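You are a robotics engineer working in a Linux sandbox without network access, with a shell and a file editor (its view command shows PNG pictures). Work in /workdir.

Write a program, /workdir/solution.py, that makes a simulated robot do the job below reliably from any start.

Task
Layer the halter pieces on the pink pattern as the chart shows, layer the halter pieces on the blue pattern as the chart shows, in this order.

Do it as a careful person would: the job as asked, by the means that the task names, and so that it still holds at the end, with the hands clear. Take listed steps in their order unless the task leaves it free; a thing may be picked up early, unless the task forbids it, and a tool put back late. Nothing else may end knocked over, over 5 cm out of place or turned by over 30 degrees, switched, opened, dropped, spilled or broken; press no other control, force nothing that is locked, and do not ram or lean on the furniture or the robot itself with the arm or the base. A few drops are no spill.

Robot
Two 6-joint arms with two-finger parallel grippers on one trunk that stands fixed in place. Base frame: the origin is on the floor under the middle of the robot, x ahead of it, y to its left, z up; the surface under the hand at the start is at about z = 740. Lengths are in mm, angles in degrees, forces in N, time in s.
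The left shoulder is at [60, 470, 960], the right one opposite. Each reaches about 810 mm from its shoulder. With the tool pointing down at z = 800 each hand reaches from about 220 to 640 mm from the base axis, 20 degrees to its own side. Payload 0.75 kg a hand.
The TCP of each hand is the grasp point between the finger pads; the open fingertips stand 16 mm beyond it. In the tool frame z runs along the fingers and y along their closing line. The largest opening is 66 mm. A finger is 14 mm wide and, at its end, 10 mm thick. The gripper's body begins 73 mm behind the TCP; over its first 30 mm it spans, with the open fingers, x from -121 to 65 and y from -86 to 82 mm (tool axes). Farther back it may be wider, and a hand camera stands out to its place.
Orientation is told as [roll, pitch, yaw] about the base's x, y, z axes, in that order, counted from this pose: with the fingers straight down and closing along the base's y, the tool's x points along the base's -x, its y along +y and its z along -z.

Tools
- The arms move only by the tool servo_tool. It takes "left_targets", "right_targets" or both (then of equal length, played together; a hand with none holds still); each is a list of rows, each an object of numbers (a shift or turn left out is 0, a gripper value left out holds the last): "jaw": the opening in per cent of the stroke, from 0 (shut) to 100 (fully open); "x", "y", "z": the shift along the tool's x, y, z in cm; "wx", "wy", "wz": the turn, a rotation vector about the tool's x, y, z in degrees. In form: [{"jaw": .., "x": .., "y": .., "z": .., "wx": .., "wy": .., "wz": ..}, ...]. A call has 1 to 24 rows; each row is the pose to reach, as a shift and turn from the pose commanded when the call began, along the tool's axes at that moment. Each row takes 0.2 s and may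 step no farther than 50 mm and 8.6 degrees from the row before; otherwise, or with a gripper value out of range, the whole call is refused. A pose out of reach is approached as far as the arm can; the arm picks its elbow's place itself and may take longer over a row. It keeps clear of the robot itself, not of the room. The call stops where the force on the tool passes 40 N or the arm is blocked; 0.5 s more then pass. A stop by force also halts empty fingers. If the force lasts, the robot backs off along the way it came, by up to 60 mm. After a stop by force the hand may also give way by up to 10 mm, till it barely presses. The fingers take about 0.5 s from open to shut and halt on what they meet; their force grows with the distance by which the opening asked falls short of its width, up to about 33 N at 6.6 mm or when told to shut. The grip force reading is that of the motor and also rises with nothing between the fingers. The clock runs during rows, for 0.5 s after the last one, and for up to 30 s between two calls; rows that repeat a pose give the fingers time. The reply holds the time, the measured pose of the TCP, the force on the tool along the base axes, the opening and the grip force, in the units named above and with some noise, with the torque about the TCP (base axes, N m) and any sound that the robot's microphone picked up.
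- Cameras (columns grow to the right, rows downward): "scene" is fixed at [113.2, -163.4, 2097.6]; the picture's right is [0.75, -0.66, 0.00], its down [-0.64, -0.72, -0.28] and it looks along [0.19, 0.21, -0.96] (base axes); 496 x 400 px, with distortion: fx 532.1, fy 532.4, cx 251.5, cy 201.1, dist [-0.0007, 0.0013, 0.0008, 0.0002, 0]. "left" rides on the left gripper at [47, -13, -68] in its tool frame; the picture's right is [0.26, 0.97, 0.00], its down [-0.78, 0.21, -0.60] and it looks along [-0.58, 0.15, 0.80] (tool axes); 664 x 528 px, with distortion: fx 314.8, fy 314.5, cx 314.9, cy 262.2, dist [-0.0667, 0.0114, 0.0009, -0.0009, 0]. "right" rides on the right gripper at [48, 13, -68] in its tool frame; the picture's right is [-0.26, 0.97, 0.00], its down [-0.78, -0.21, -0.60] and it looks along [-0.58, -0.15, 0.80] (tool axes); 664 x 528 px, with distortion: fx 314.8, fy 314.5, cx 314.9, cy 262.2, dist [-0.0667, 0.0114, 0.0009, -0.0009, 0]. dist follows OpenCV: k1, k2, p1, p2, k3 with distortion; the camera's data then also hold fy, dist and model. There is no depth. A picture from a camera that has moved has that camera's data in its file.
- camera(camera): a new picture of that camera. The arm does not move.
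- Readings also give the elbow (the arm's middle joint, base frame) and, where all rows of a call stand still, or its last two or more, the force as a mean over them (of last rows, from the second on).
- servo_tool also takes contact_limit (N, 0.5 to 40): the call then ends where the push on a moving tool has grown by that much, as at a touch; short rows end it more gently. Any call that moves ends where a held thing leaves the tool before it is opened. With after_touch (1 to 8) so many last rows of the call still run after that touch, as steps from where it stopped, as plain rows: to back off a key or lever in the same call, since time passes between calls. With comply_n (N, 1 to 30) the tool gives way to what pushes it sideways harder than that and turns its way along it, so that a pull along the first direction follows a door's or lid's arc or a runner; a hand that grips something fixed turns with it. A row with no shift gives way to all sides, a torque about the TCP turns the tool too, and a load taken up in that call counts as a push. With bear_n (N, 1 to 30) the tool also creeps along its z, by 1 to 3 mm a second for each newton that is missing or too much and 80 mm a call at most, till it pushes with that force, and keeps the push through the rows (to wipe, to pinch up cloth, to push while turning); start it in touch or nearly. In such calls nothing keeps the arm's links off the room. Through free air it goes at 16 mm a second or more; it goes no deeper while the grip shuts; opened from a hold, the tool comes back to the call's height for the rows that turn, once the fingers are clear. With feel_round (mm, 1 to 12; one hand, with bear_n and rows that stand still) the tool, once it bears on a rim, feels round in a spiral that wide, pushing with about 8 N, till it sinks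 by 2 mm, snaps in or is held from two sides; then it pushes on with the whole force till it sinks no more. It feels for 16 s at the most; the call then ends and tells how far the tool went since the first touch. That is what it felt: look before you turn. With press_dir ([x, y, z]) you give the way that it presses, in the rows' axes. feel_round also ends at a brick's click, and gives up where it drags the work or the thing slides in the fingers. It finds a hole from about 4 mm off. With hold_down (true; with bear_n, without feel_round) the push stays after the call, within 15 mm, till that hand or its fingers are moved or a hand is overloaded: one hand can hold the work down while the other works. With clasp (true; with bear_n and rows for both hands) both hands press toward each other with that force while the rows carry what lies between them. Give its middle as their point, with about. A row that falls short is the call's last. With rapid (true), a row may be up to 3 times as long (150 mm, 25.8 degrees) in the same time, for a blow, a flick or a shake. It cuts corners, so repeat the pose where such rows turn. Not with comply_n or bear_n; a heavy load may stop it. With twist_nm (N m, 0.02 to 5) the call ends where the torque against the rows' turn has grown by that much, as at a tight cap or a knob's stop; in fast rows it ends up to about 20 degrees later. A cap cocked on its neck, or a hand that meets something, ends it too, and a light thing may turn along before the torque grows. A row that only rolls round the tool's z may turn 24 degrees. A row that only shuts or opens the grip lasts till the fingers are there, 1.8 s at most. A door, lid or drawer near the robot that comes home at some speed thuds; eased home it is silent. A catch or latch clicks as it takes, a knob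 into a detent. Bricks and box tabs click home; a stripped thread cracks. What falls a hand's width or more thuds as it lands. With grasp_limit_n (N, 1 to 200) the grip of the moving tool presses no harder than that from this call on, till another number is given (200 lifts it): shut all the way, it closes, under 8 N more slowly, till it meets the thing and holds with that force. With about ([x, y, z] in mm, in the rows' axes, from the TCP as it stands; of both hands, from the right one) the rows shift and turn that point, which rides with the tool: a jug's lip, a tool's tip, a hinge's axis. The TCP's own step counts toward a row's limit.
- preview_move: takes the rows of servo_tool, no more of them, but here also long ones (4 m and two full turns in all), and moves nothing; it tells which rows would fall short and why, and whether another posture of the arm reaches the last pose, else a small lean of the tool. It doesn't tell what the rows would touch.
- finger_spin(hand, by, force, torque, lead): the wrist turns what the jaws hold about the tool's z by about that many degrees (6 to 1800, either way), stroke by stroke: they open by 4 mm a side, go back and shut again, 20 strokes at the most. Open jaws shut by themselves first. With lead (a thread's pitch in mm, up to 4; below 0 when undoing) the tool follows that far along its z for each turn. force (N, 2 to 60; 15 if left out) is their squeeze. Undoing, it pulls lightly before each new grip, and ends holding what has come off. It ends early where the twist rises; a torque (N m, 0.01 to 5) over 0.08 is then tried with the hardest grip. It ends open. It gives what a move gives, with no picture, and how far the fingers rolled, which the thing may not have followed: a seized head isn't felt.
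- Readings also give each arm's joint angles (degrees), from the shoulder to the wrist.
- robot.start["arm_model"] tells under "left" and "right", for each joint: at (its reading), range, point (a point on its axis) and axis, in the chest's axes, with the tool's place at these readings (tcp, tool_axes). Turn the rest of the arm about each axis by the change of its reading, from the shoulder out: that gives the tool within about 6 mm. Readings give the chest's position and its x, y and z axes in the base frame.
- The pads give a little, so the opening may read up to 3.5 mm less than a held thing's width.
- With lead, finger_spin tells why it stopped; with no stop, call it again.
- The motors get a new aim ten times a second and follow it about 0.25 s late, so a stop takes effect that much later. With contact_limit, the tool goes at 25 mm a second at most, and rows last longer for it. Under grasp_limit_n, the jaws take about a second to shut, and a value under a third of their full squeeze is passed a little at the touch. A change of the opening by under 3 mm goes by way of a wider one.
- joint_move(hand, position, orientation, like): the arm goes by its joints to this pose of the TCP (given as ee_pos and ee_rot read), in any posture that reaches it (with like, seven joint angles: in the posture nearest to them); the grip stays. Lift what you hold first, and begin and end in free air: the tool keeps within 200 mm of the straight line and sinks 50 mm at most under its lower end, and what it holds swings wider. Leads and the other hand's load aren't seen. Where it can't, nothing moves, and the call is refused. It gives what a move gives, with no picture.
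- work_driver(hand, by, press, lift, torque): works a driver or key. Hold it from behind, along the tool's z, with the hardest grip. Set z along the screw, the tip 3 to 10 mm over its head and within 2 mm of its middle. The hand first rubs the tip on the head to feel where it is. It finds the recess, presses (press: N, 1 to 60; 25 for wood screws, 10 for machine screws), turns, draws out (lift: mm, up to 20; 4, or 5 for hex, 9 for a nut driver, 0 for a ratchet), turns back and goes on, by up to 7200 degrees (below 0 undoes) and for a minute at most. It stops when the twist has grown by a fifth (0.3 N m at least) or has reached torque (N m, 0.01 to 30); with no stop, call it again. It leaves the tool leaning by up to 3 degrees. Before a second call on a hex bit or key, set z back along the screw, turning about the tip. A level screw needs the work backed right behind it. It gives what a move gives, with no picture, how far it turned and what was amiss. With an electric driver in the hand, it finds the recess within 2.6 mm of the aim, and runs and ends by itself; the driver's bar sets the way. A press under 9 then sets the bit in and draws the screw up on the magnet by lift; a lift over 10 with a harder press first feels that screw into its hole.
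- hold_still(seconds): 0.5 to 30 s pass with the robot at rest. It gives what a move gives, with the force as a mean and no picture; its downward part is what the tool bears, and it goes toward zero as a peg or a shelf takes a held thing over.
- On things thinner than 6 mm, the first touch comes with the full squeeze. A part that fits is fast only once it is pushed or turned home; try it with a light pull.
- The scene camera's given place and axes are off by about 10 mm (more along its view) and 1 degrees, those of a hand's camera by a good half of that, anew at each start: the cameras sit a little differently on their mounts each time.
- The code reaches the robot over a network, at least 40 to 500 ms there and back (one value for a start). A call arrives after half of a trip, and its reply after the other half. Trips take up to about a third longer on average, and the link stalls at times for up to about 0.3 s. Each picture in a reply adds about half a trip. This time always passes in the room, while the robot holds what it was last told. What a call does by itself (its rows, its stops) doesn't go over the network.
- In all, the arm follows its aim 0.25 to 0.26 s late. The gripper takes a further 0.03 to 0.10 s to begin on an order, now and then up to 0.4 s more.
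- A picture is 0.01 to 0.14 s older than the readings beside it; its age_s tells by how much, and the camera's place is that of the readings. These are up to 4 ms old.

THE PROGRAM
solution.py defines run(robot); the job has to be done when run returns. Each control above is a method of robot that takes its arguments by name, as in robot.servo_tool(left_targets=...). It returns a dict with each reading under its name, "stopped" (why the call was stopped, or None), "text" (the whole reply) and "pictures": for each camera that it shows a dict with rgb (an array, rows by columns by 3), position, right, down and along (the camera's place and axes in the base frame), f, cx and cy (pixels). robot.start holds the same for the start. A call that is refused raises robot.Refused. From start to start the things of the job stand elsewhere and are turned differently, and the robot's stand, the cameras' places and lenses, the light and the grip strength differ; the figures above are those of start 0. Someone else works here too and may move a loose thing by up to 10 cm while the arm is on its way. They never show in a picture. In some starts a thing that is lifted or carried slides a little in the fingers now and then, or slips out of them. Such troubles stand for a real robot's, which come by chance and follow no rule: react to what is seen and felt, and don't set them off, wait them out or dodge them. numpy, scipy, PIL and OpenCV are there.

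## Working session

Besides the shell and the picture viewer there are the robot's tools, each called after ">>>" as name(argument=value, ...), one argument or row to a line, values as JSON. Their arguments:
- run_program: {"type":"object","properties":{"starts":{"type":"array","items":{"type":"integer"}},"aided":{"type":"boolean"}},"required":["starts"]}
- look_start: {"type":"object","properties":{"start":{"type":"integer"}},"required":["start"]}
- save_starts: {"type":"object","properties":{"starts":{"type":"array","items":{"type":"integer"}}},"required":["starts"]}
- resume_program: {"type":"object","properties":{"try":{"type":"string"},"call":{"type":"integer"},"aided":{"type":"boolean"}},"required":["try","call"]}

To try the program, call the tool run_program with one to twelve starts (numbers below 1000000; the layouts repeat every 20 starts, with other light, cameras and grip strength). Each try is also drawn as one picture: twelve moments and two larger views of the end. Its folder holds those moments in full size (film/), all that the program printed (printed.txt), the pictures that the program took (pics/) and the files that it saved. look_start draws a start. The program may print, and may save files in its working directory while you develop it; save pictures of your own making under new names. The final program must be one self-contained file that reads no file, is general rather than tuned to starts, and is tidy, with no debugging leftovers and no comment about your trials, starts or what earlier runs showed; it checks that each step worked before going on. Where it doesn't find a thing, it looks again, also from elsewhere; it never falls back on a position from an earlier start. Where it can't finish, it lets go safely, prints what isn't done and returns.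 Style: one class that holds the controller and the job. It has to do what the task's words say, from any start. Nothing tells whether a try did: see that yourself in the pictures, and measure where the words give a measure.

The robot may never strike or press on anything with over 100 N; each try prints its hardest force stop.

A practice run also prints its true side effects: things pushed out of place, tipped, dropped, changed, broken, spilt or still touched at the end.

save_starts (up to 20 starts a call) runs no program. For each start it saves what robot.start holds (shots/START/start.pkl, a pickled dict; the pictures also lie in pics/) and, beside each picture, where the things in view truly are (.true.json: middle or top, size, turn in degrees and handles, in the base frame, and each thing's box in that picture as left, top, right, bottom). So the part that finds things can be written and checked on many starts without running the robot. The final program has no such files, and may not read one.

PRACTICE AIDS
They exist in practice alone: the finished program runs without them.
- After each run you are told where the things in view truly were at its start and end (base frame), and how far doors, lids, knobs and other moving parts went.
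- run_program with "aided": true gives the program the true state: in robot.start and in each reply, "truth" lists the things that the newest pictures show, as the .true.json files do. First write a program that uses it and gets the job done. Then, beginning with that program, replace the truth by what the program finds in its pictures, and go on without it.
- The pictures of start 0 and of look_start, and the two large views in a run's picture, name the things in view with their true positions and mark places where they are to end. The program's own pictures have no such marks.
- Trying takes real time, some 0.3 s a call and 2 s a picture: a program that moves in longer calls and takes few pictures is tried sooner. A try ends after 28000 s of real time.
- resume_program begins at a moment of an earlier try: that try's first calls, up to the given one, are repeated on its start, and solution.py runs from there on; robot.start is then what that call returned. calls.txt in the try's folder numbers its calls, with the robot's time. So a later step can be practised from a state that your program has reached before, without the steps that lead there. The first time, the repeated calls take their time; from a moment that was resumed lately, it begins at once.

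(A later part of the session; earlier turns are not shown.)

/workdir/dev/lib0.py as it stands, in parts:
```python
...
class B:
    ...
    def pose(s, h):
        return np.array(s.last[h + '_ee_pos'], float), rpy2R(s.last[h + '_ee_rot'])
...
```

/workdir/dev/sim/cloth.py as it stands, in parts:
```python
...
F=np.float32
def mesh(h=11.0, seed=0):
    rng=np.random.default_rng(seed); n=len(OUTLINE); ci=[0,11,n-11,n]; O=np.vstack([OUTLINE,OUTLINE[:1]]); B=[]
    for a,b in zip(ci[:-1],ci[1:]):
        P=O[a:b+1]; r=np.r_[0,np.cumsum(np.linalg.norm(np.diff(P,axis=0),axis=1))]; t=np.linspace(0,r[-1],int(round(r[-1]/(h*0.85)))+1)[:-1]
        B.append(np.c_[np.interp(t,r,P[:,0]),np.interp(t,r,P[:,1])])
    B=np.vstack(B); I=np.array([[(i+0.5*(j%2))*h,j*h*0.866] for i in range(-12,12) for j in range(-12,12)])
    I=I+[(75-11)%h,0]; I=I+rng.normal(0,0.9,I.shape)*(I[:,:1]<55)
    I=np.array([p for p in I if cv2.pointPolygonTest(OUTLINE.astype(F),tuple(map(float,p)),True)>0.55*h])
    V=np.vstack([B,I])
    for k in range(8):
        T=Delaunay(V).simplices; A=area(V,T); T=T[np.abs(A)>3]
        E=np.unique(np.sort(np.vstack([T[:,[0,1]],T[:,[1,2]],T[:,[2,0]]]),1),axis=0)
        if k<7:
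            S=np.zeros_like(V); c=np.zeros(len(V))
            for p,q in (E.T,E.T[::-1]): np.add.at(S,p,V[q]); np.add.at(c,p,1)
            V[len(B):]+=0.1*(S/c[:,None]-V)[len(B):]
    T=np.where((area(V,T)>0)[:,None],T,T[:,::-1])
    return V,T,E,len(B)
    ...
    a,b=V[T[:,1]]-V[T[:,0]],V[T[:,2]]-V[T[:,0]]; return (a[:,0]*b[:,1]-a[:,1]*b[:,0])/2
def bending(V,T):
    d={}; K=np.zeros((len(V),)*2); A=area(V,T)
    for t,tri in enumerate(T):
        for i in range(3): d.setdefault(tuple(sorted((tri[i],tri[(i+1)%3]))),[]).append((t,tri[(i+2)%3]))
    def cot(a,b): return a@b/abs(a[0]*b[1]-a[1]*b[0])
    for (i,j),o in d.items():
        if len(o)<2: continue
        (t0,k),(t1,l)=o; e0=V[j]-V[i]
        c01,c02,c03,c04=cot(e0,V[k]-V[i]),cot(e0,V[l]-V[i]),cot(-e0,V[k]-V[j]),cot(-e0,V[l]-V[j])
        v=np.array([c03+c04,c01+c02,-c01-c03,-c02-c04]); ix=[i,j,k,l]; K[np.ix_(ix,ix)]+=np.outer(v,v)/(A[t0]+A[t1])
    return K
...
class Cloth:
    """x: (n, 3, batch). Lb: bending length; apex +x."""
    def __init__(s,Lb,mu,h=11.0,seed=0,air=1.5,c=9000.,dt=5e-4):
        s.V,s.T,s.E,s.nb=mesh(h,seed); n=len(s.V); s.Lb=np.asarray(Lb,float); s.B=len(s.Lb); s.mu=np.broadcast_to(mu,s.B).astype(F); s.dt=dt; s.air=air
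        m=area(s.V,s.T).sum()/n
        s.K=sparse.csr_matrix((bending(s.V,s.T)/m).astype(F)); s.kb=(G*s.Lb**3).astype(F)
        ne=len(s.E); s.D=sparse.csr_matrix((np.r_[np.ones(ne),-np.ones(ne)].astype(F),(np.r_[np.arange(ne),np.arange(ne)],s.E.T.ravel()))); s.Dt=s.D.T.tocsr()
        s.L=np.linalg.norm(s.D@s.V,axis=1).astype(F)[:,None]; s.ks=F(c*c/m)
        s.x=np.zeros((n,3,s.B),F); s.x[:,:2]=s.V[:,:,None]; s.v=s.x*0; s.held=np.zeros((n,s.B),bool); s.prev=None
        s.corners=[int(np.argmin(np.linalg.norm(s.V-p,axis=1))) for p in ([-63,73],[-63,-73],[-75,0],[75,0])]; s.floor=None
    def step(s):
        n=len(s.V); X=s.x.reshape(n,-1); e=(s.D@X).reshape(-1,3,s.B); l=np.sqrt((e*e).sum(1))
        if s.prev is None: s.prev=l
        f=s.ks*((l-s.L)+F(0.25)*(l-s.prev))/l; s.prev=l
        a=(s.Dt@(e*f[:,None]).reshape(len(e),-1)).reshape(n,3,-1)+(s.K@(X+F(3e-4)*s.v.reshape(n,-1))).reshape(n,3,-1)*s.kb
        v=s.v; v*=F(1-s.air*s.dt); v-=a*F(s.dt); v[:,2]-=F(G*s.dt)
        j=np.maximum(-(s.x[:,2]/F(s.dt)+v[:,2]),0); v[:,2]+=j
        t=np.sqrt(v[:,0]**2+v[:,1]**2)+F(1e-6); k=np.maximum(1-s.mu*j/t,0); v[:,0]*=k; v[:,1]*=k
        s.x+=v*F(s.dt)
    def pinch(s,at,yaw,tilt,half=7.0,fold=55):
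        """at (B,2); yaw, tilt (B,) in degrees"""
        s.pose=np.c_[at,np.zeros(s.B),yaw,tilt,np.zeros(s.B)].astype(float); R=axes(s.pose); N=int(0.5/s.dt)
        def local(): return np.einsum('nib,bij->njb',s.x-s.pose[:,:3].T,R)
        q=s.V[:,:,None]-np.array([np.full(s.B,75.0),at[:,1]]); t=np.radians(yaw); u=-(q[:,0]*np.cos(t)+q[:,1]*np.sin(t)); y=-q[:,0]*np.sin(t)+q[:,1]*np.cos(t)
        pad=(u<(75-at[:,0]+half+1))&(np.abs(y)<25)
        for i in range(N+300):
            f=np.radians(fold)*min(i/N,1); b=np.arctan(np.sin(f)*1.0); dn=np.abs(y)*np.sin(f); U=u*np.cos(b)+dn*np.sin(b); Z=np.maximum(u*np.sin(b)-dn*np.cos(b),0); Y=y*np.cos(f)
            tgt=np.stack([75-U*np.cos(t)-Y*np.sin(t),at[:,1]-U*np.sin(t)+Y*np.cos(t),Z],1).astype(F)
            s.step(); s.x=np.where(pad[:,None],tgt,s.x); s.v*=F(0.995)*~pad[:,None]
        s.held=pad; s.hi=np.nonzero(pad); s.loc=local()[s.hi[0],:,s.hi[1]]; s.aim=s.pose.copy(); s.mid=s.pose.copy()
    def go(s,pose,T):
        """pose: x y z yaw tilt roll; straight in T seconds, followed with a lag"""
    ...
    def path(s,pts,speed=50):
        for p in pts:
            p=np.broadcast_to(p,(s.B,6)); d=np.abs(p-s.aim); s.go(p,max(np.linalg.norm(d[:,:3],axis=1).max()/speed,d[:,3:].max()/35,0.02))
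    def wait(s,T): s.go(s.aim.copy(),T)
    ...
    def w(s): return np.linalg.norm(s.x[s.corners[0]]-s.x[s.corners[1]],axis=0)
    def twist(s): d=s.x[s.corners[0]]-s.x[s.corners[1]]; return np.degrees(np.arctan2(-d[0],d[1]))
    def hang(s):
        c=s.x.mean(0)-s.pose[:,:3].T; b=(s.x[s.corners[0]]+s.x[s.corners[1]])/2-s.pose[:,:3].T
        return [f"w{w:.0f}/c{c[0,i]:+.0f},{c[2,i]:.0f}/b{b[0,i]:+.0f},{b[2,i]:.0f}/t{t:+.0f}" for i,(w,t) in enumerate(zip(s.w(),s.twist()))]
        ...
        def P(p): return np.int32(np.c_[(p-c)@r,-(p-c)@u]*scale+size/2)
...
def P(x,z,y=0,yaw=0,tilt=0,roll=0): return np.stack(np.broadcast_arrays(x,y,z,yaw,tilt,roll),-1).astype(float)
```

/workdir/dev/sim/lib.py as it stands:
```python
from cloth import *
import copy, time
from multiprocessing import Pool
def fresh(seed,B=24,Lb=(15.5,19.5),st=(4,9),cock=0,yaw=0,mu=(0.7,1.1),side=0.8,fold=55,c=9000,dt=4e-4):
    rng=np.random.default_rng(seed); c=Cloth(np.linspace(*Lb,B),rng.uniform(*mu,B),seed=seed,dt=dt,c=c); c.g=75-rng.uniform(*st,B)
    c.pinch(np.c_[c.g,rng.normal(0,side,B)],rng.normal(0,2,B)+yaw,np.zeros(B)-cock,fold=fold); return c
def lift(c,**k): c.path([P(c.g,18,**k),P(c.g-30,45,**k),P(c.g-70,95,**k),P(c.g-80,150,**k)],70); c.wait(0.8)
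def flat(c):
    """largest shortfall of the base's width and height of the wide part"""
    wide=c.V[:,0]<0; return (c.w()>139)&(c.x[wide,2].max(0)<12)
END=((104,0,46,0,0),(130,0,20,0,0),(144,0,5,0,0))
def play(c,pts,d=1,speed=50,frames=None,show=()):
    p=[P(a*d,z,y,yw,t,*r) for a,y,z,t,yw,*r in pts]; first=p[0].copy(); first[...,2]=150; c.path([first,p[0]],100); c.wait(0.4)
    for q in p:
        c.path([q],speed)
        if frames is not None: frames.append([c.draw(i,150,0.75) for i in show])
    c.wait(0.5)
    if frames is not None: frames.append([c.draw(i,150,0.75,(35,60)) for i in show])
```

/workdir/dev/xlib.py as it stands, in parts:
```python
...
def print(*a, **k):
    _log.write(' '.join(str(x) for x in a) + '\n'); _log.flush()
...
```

View /workdir/tmp/a.png

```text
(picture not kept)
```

```bash
cd /workdir/dev/sim && python3 - <<'E'
s=open('cloth.py').read()
s=s.replace("half=7.0,gap=1.0):","half=7.0,fold=55):").replace("f=np.radians(84)*min(i/N,1)","f=np.radians(fold)*min(i/N,1)")
open('cloth.py','w').write(s)
s=open('lib.py').read().replace("side=0.8):","side=0.8,fold=55,c=9000,dt=4e-4):").replace("seed=seed,dt=4e-4)","seed=seed,dt=dt,c=c)").replace("np.zeros(B)-cock)","np.zeros(B)-cock,fold=fold)")
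open('lib.py','w').write(s)
E
cat > t4.py <<'E'
from lib import *
def job(a):
    c=fresh(1,8,Lb=(15,22),fold=a[0],c=a[1],dt=a[2]); lift(c); return a,c.hang()
with Pool(2) as p:
    for a,h in p.map(job,[(f,c,dt) for f in (30,50,70) for c,dt in ((9000,4e-4),(20000,2e-4))]): print(a,*h[::2],'\n          ',*h[1::2])
E
export OMP_NUM_THREADS=1; time python3 t4.py
```

```text
(30, 9000, 0.0004) w119/c-1,-80/b-19,-131/t+7 w127/c+1,-80/b-13,-130/t+1 w136/c-1,-80/b-11,-128/t-0 w146/c-1,-79/b+1,-126/t-5 
           w127/c-2,-80/b-16,-130/t-5 w133/c+0,-80/b-12,-128/t+1 w140/c+1,-80/b-6,-127/t+0 w137/c-1,-80/b-11,-128/t+2
(30, 20000, 0.0002) w68/c-11,-67/b-31,-123/t+15 w74/c-12,-67/b-34,-122/t+12 w92/c-18,-66/b-42,-119/t+7 w139/c+1,-78/b-6,-125/t+10 
           w120/c-0,-79/b-15,-130/t+5 w83/c-14,-67/b-37,-121/t+10 w144/c-27,-61/b-27,-106/t-5 w143/c-30,-61/b-28,-107/t-1
(50, 9000, 0.0004) w42/c-10,-66/b-32,-123/t+169 w49/c-15,-67/b-40,-123/t+5 w110/c-27,-64/b-54,-112/t+0 w130/c-1,-79/b-15,-128/t-1 
           w106/c-2,-80/b-22,-132/t-2 w92/c-24,-65/b-52,-115/t+11 w146/c-27,-61/b-31,-106/t-6 w146/c-30,-61/b-33,-106/t-3
(50, 20000, 0.0002) w12/c-15,-63/b-41,-120/t+6 w67/c-9,-63/b-25,-119/t+131 w94/c-21,-60/b-46,-107/t-137 w146/c-9,-72/b-6,-118/t+44 
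           w131/c-7,-74/b-16,-122/t-47 w78/c-11,-63/b-32,-117/t+156 w125/c-12,-55/b-2,-103/t-63 w140/c-22,-53/b-12,-98/t+2
(70, 9000, 0.0004) w30/c-9,-80/b-31,-136/t+174 w47/c-10,-80/b-41,-133/t+177 w64/c-7,-78/b-35,-131/t+169 w105/c-1,-78/b-17,-130/t+147 
           w72/c-1,-80/b-14,-136/t-115 w56/c-10,-80/b-41,-132/t+167 w88/c-6,-77/b-30,-130/t+176 w130/c-10,-74/b-22,-121/t+136
(70, 20000, 0.0002) w92/c-6,-60/b-26,-113/t-166 w94/c-4,-60/b-24,-114/t-176 w85/c-7,-60/b-28,-114/t+178 w74/c-11,-77/b-42,-127/t+176 
           w18/c-4,-79/b-22,-136/t-175 w84/c-6,-60/b-27,-115/t+178 w94/c-3,-60/b-22,-114/t-172 w101/c-11,-59/b-25,-110/t-127
real	0m32.471s
user	0m56.427s
sys	0m0.179s
```

```bash
cd /workdir/dev/sim && python3 - <<'E'
s=open('cloth.py').read()
s=s.replace("def bending(V,T):","def bending(V,T,tip):").replace("np.outer(v,v)/(A[t0]+A[t1])","np.outer(v,v)/(A[t0]+A[t1])*(1+tip*np.exp(-(np.linalg.norm((V[i]+V[j])/2-[75,0])/28)**2))")
s=s.replace("c=9000.,dt=5e-4):","c=9000.,dt=5e-4,tip=3):").replace("bending(s.V,s.T)/m","bending(s.V,s.T,tip)/m").replace("F(3e-4)*s.v","F(1e-4)*s.v")
open('cloth.py','w').write(s)
s=open('lib.py').read().replace("dt=4e-4):","dt=4e-4,tip=3):").replace("dt=dt,c=c)","dt=dt,c=c,tip=tip)")
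open('lib.py','w').write(s)
E
cat > t4.py <<'E'
from lib import *
def job(a):
    c=fresh(2,8,Lb=(15,22),fold=a[0],tip=a[1],c=12000,dt=3e-4); lift(c); return a,c.hang()
with Pool(2) as p:
    for a,h in p.map(job,[(f,t) for f in (40,55,70) for t in (3,7)]): print(a,*h[::2],'\n       ',*h[1::2])
E
export OMP_NUM_THREADS=1; time python3 t4.py
```

```text
(40, 3) w24/c-14,-67/b-38,-124/t-6 w85/c-24,-65/b-54,-115/t+5 w146/c-29,-62/b-37,-106/t+17 w145/c-30,-60/b-31,-105/t+14 
        w34/c-16,-67/b-42,-122/t+7 w121/c+2,-79/b-13,-129/t+1 w145/c-28,-61/b-37,-106/t+19 w141/c-30,-61/b-25,-107/t+15
(40, 7) w71/c-25,-66/b-57,-117/t+11 w146/c-29,-61/b-33,-106/t+10 w144/c-33,-62/b-33,-108/t+14 w145/c-32,-60/b-40,-104/t+15 
        w145/c-28,-61/b-29,-106/t+14 w131/c+0,-78/b+19,-124/t-27 w145/c-31,-60/b-34,-105/t+18 w144/c-33,-60/b-31,-105/t+12
(55, 3) w21/c-16,-64/b-36,-121/t-169 w127/c-19,-56/b-6,-104/t+31 w139/c-22,-56/b-16,-103/t+29 w144/c-24,-56/b-21,-101/t+23 
        w72/c-14,-62/b-23,-117/t+105 w120/c+9,-77/b-1,-129/t-15 w145/c-22,-56/b-20,-101/t+28 w135/c-25,-56/b-16,-103/t+24
(55, 7) w106/c-22,-57/b-4,-108/t+28 w128/c-23,-56/b-10,-104/t+17 w134/c-26,-56/b-18,-103/t+27 w145/c-29,-55/b-35,-100/t+18 
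        w121/c-22,-56/b-7,-105/t+21 w121/c+12,-76/b+5,-127/t-28 w144/c-26,-56/b-24,-101/t+23 w143/c-30,-55/b-27,-100/t+17
(70, 3) w24/c-7,-80/b-27,-135/t-104 w105/c-11,-59/b-6,-111/t-71 w36/c-6,-78/b-32,-132/t+175 w139/c-22,-56/b-16,-102/t+28 
        w111/c-17,-57/b+1,-107/t-13 w35/c-6,-79/b-34,-134/t+180 w77/c-3,-76/b-28,-129/t+166 w145/c-22,-56/b-21,-100/t+26
(70, 7) w40/c-7,-80/b-35,-134/t-172 w122/c-22,-55/b-7,-104/t+4 w29/c+1,-77/b-21,-134/t+148 w146/c-27,-53/b-28,-98/t+13 
        w113/c-21,-56/b-6,-107/t+24 w23/c-7,-79/b-31,-134/t-171 w140/c-25,-54/b-20,-100/t+28 w145/c-28,-53/b-27,-97/t+12
real	0m27.566s
user	0m52.840s
sys	0m0.124s
```

```bash
cd /workdir/dev/sim && cat >> lib.py <<'E'
import pickle, os
def take(c,ix):
    d=copy.copy(c); ix=np.asarray(ix); d.B=len(ix)
    for k in ('Lb','mu','kb','g','pose','aim','mid'): setattr(d,k,getattr(c,k)[ix].copy())
    full=np.zeros(c.x.shape); full[c.hi[0],:,c.hi[1]]=c.loc
    for k in ('x','v','held','prev'): setattr(d,k,np.ascontiguousarray(getattr(c,k)[...,ix]))
    d.hi=np.nonzero(d.held); d.loc=full[...,ix][d.hi[0],:,d.hi[1]]; return d
def pool(seed):
    f=f'hang{seed}.pkl'
    if not os.path.exists(f):
        c=fresh(seed,40,Lb=(12.5,17),fold=np.random.default_rng(seed).uniform(50,65,40),tip=7,c=11000,dt=3.3e-4); lift(c); m=c.x.mean(0)-c.pose[:,:3].T
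        ok=np.nonzero((m[0]<-14)&(np.abs(c.twist())<45)&(c.w()>75)&(c.w()<135))[0]; ok=ok[np.argsort(c.w()[ok])]; ok=ok[np.linspace(0,len(ok)-1,min(16,len(ok))).astype(int)]
        pickle.dump(take(c,ok),open(f,'wb'))
    return pickle.load(open(f,'rb'))
def trial(a):
    k,(speed,pts),seed=a; c=pool(seed); play(c,pts,-1 if k[0]=='F' else 1,speed); return ''.join('*' if f else '.' for f in flat(c))
def compare(S,seeds=(0,1)):
    with Pool(2) as p:
        p.map(pool,seeds); R=p.map(trial,[(k,v,s) for k,v in S.items() for s in seeds],1)
    for i,k in enumerate(S): r=' '.join(R[i*len(seeds):(i+1)*len(seeds)]); print(f'{k:10s}',r,r.count('*'))
E
cat > t5.py <<'E'
from lib import *
def sh(pts,d): return tuple((p[0]+d,)+p[1:] for p in pts)
U1=((10,0,125,0,0),(15,0,100,0,0),(60,0,75,0,0))+END
S=dict(U1=(70,U1),Ufast=(300,((0,0,125,0,0),(25,0,100,0,0),(65,0,75,0,0))+END),
 Ulong=(90,((-100,0,125,0,0),(-80,0,105,0,0),(0,0,92,0,0),(80,0,70,0,0),(125,0,35,0,0),(144,0,5,0,0))),
 Udiag=(70,((10,-40,125,0,45),(15,-35,100,0,45),(50,0,78,0,35),(85,10,58,0,15))+END),
 Udiag2=(70,((10,0,125,0,50),(15,0,100,0,50),(60,0,75,0,40))+END),
 Ubounce=(90,((0,0,125,0,0),(10,0,100,0,0),(55,0,72,0,0),(65,0,100,0,0),(75,0,65,0,0),(90,0,85,0,0),(112,0,46,0,0),(135,0,20,0,0),(150,0,5,0,0))),
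 Upump=(90,((0,0,125,0,0),(10,0,100,0,0),(60,0,75,0,0),(104,0,46,0,0),(40,0,104,0,0),(104,0,46,0,0),(45,0,100,0,0),(110,0,46,0,0),(150,0,5,0,0))),
 U7=(90,((45,0,130,0,0),(40,0,100,0,0),(10,0,80,0,0),(-10,0,62,0,0),(40,0,62,0,0),(100,0,62,0,0),(135,0,50,0,0),(160,0,20,0,0),(168,0,5,0,0))),
 F1=(70,((-15,0,130,0,0),(-15,0,105,0,0),(-5,0,85,0,0),(30,0,65,0,0),(70,0,45,0,0),(115,0,22,0,0))),
 Fdrag=(70,((-50,0,130,0,0),(-40,0,108,0,0),(20,0,85,0,0),(80,0,55,0,0),(115,0,22,0,0))),
 Fun=(70,((-25,0,140,-35,0),(-20,0,115,-35,0),(30,0,85,-35,0),(80,0,55,-35,0),(120,0,22,-35,0))),
 Fcock=(70,((-15,0,130,35,0),(-15,0,90,35,0),(-5,0,70,35,0),(30,0,55,20,0),(70,0,45,0,0),(115,0,22,0,0))),
 Fdeep=(70,((-15,0,130,0,0),(-15,0,50,0,0),(30,0,45,0,0),(70,0,40,0,0),(115,0,22,0,0))),
)
compare(S)
for s in (0,1): c=pool(s); print(c.w().round(),c.twist().round())
E
export OMP_NUM_THREADS=1; time python3 t5.py
```

```text
U1         .*.*.**** *** 9
Ufast      ********* *** 12
Ulong      ********* *** 12
Udiag      ********. *** 11
Udiag2     ......... *** 3
Ubounce    ********* *** 12
Upump      ********* *** 12
U7         .******** *** 11
F1         .*****.** *** 10
Fdrag      ********* *** 12
Fun        ********* *** 12
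Fcock      ......... ... 0
Fdeep      .******** *** 11
[102. 113. 122. 123. 124. 125. 126. 133. 134.] [41. 30. 25. 22. 18. 14. 31. 11. 12.]
[130. 134. 135.] [ -6. -19.  -4.]
real	2m8.964s
user	4m12.552s
sys	0m0.231s
```

```bash
cd /workdir/dev/sim && rm -f hang*.pkl && python3 - <<'E'
s=open('cloth.py').read()
a=s.index("    I=I+[(75-11)%h,0]"); b=s.index("    I=np.array([p for p in I")
s=s[:a]+"    a=rng.uniform(0,np.pi); I=(I+rng.uniform(0,h,2))@np.array([[np.cos(a),np.sin(a)],[-np.sin(a),np.cos(a)]])\n"+s[b:]
s=s.replace("V[len(B):]+=0.1*(S/c[:,None]-V)[len(B):]","V[len(B):]=(S/c[:,None])[len(B):]")
a=s.index("        q=s.V[:,:,None]-np.array"); b=s.index("        s.held=pad;")
s=s[:a]+'''        p=local(); s.x[:,2]+=(1.5*np.exp(-(p[:,0]**2+p[:,1]**2)/150)).astype(F); pad=(np.abs(p[:,0])<8)&(np.abs(p[:,1])<30)
        for i in range(N+300):
            w=max(2.0,22*(1-i/N))/2; s.step(); p=local(); d=(np.clip(p[:,1],-w,w)-p[:,1])*pad
            if i<N*0.6: s.v[:,2]+=(F(6*G*s.dt)*np.exp(-(p[:,1]**2)/30-np.maximum(np.abs(p[:,0])-10,0)**2/50)).astype(F)
            dd=(d[:,None]*R[:,:,1].T).astype(F); s.x+=dd; s.v+=dd/F(s.dt)*F(0.5); s.v*=F(0.995)
'''+s[b:]
open('cloth.py','w').write(s)
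s=open('lib.py').read()
a=s.index("        c=fresh(seed,40"); b=s.index("        pickle.dump")
s=s[:a]+'''        c=fresh(seed,32,Lb=(15,19),tip=1); lift(c); m=c.x.mean(0)-c.pose[:,:3].T
        ok=np.nonzero((m[0]<-17)&(np.abs(c.twist())<42)&(c.w()>72)&(c.w()<122))[0]; ok=ok[np.argsort(c.w()[ok])]; ok=ok[np.linspace(0,len(ok)-1,min(14,len(ok))).astype(int)] if len(ok) else [0]
'''+s[b:]
open('lib.py','w').write(s)
E
cat > t6.py <<'E'
from lib import *
with Pool(2) as p:
    for i,c in enumerate(p.map(pool,range(8),1)): print(i,c.w().round(),c.twist().round())
E
export OMP_NUM_THREADS=1; time python3 t6.py
```

```text
0 [ 82.  84.  88.  89.  93.  94.  94.  95.  97. 100. 101. 105. 111. 115.] [ -7.  33.  -2.  -4. -20.  -1. -18.  -0.  -5.  17.  30. -25. -20. -11.]
1 [80. 86. 88. 89. 89. 90. 91. 95. 95. 97. 98.] [ 22.  33.  37.  21.  34. -31.  34.  28. -35.  30.  31.]
2 [ 74.  82.  87.  90.  91.  96.  97.  99. 102. 103. 103. 107. 115. 117.] [-36. -12. -22. -15. -18. -14. -26. -22. -26. -30. -27. -24. -15.  -3.]
3 [ 75.  76.  79.  84.  87.  94.  95.  98.  98.  99.  99.  99. 100. 112.] [ 28. -38. -25.  28.  -7. -10.  25.  15. -27.  26.  22.  29.  25.  17.]
4 [ 77.  80.  87.  91.  92.  92.  93.  97.  99.  99. 104. 105. 107. 120.] [-18.  31. -26. -22.  27. -21. -25. -18. -17. -31. -17.  13. -25.  -4.]
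5 [ 76.  78.  79.  82.  84.  85.  85.  92. 101. 106.] [-32. -38. -31. -32. -36. -35.  37.  20.  15.  -8.]
6 [ 82.  85.  85.  86.  88.  89.  89.  92.  95.  96. 112.] [ 33.  30. -34.  37. -36. -38.  -0. -41.  30. -34.  34.]
7 [80. 85. 86. 89. 90. 93. 96.] [20. 30. 35. -1. 34. 35. 36.]
real	1m2.330s
user	1m49.718s
sys	0m0.214s
```

```bash
cd /workdir/dev/sim && sed -i 's/^compare(S)/compare(S,(0,3))/; /^for s in (0,1)/d' t5.py && export OMP_NUM_THREADS=1 && time python3 t5.py
```

```text
U1         .........**... ........*..... 3
Ufast      ..........*..* .*.*..*.*..... 6
Ulong      .........*.... ..*.**..*..... 5
Udiag      ........*....* ........*..... 3
Udiag2     .............. .**.....*..... 3
Ubounce    .........**... ......*.*..... 4
Upump      .........**... .....**.*..... 5
U7         .....*.......* ..*.....*..... 4
F1         *************. ...****.****.* 22
Fdrag      ***.**.*.***.* *.*.*****.**** 21
Fun        ....*....**.** *.....*.*****. 12
Fcock      *.*...*.*..... .*.....*.....* 7
Fdeep      ***.**.******* ...*.**.****** 21
real	1m50.420s
user	3m32.805s
sys	0m0.248s
```

```bash
cd /workdir/dev/sim && cat >> lib.py <<'E'
def run2(a):
    k,f,seed=a; c=pool(seed); r=globals()['S2'][k](c); return ''.join('*' if x else '.' for x in (flat(c) if r is None else r))
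def compare2(S,seeds=(0,3)):
    globals()['S2']=S
    with Pool(2) as p: R=p.map(run2,[(k,0,s) for k in S for s in seeds],1)
    for i,k in enumerate(S): r=' '.join(R[i*len(seeds):(i+1)*len(seeds)]); print(f'{k:12s}',r,r.count('*'),flush=True)
def base(c): return ((c.x[c.corners[0]]+c.x[c.corners[1]])/2)[0]
E
cat > t7.py <<'E'
from lib import *
def Fl(pts,speed=80,untwist=False,wait=0.5):
    def f(c):
        yw=-c.twist()*untwist; x0=c.pose[:,0].copy()
        if untwist: c.go(P(x0,150,yaw=yw),0.8); c.wait(0.6); yw=yw-c.twist()
        c.path([P(x0,pts[0][1],yaw=yw,tilt=pts[0][2])],100); c.wait(0.3)
        for a,z,t,y,k in pts[1:]: c.path([P(x0-(a-pts[0][0]),z,y,yw*k,t)],speed)
        c.wait(wait)
    return f
F1=((-15,130,0,0,1),(-15,105,0,0,1),(-5,85,0,0,1),(30,65,0,0,1),(70,45,0,0,0.5),(115,22,0,0,0))
F2=F1+((150,18,0,0,0),)
F3=F1[:4]+((60,45,0,30,0),(90,30,0,-30,0),(120,22,0,20,0),(140,20,0,0,0))
F4=F1[:5]+((100,25,0,0,0),(60,70,0,0,0),(125,22,0,0,0))
def turn(back,h,h2,speed):
    def f(c):
        Fl(F1,wait=0.3)(c); ok=flat(c); b=base(c)+10
        c.path([P(b-back,h)],90); c.path([P(b+30,h2),P(b+100,h2),P(b+135,40),P(b+160,6)],speed); c.wait(0.4); return flat(c)
    return f
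S=dict(F1un=Fl(F1,untwist=True),F1fast=Fl(F1,250),F2=Fl(F2),F3=Fl(F3),F4=Fl(F4),T40=turn(60,45,45,90),T65=turn(40,65,65,90),T80=turn(20,80,70,90),T80f=turn(20,80,70,250),T100f=turn(0,100,80,250))
compare2(S)
E
export OMP_NUM_THREADS=1; time python3 t7.py
```

```text
F1un         **********...* .*.....**..*.* 16
F1fast       ****.*****...* ***.**.*****.* 21
F2           *.*..*.****..* ****.********* 21
F3           .**..*..*.*... .*.*.*.*.***** 14
F4           ******.**..*** ****.***..**** 22
T40          ..*..*.*.**... .**.***.*..... 11
T65          ..*..*.*.**..* .**.***.*..... 12
T80          ..*..*.*.**... .**.***.*..... 11
T80f         ..*..*.*.**... .**.***.*..... 11
T100f        ..*..*.*.**... .**...*.*..... 9
real	1m26.970s
user	2m45.266s
sys	0m0.219s
```

```bash
cd /workdir; ls; ls dev dev/sim runs | head -100; wc -l dev/*.py
```

```text
dev
pics
runs
shots
solution.py
start0
tmp
dev:
core.py
crop.py
e1.py
e10.py
e11.py
e12.py
e13.py
e2.py
e3.py
e4.py
e5.py
e6.py
e7.py
e8.py
e9.py
kin0.py
lib0.py
mont.py
show.sh
sim
tab.py
vis0.py
xlib.py

dev/sim:
cloth.py
hang0.pkl
hang1.pkl
hang2.pkl
hang3.pkl
hang4.pkl
hang5.pkl
hang6.pkl
hang7.pkl
lib.py
t1.py
t2.py
t3.py
t4.py
t5.py
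t6.py
t7.py

runs:
002_start2
003_start2
004_start16
005_start2
006_start2
007_start2
008_start2
008_start22
008_start42
008_start7
009_start1
009_start3
009_start4
009_start5
009_start6
009_start8
010_start1
010_start3
010_start4
010_start5
010_start6
011_start1
011_start3
011_start4
012_start1
012_start3
012_start4
012_start5
013_start1
013_start3
013_start4
013_start5
014_start1
014_start3
014_start4
014_start5
015_start10
015_start4
015_start5
015_start6
015_start8
015_start9
016_start5
016_start6
017_start10
017_start4
017_start5
017_start6
017_start8
017_start9
  445 dev/core.py
   11 dev/crop.py
   25 dev/e1.py
   60 dev/e10.py
   26 dev/e11.py
   24 dev/e12.py
   31 dev/e13.py
   32 dev/e2.py
   28 dev/e3.py
   30 dev/e4.py
   31 dev/e5.py
   48 dev/e6.py
   39 dev/e7.py
   24 dev/e8.py
   31 dev/e9.py
   23 dev/kin0.py
   50 dev/lib0.py
   12 dev/mont.py
   12 dev/tab.py
   72 dev/vis0.py
  206 dev/xlib.py
 1260 total
```

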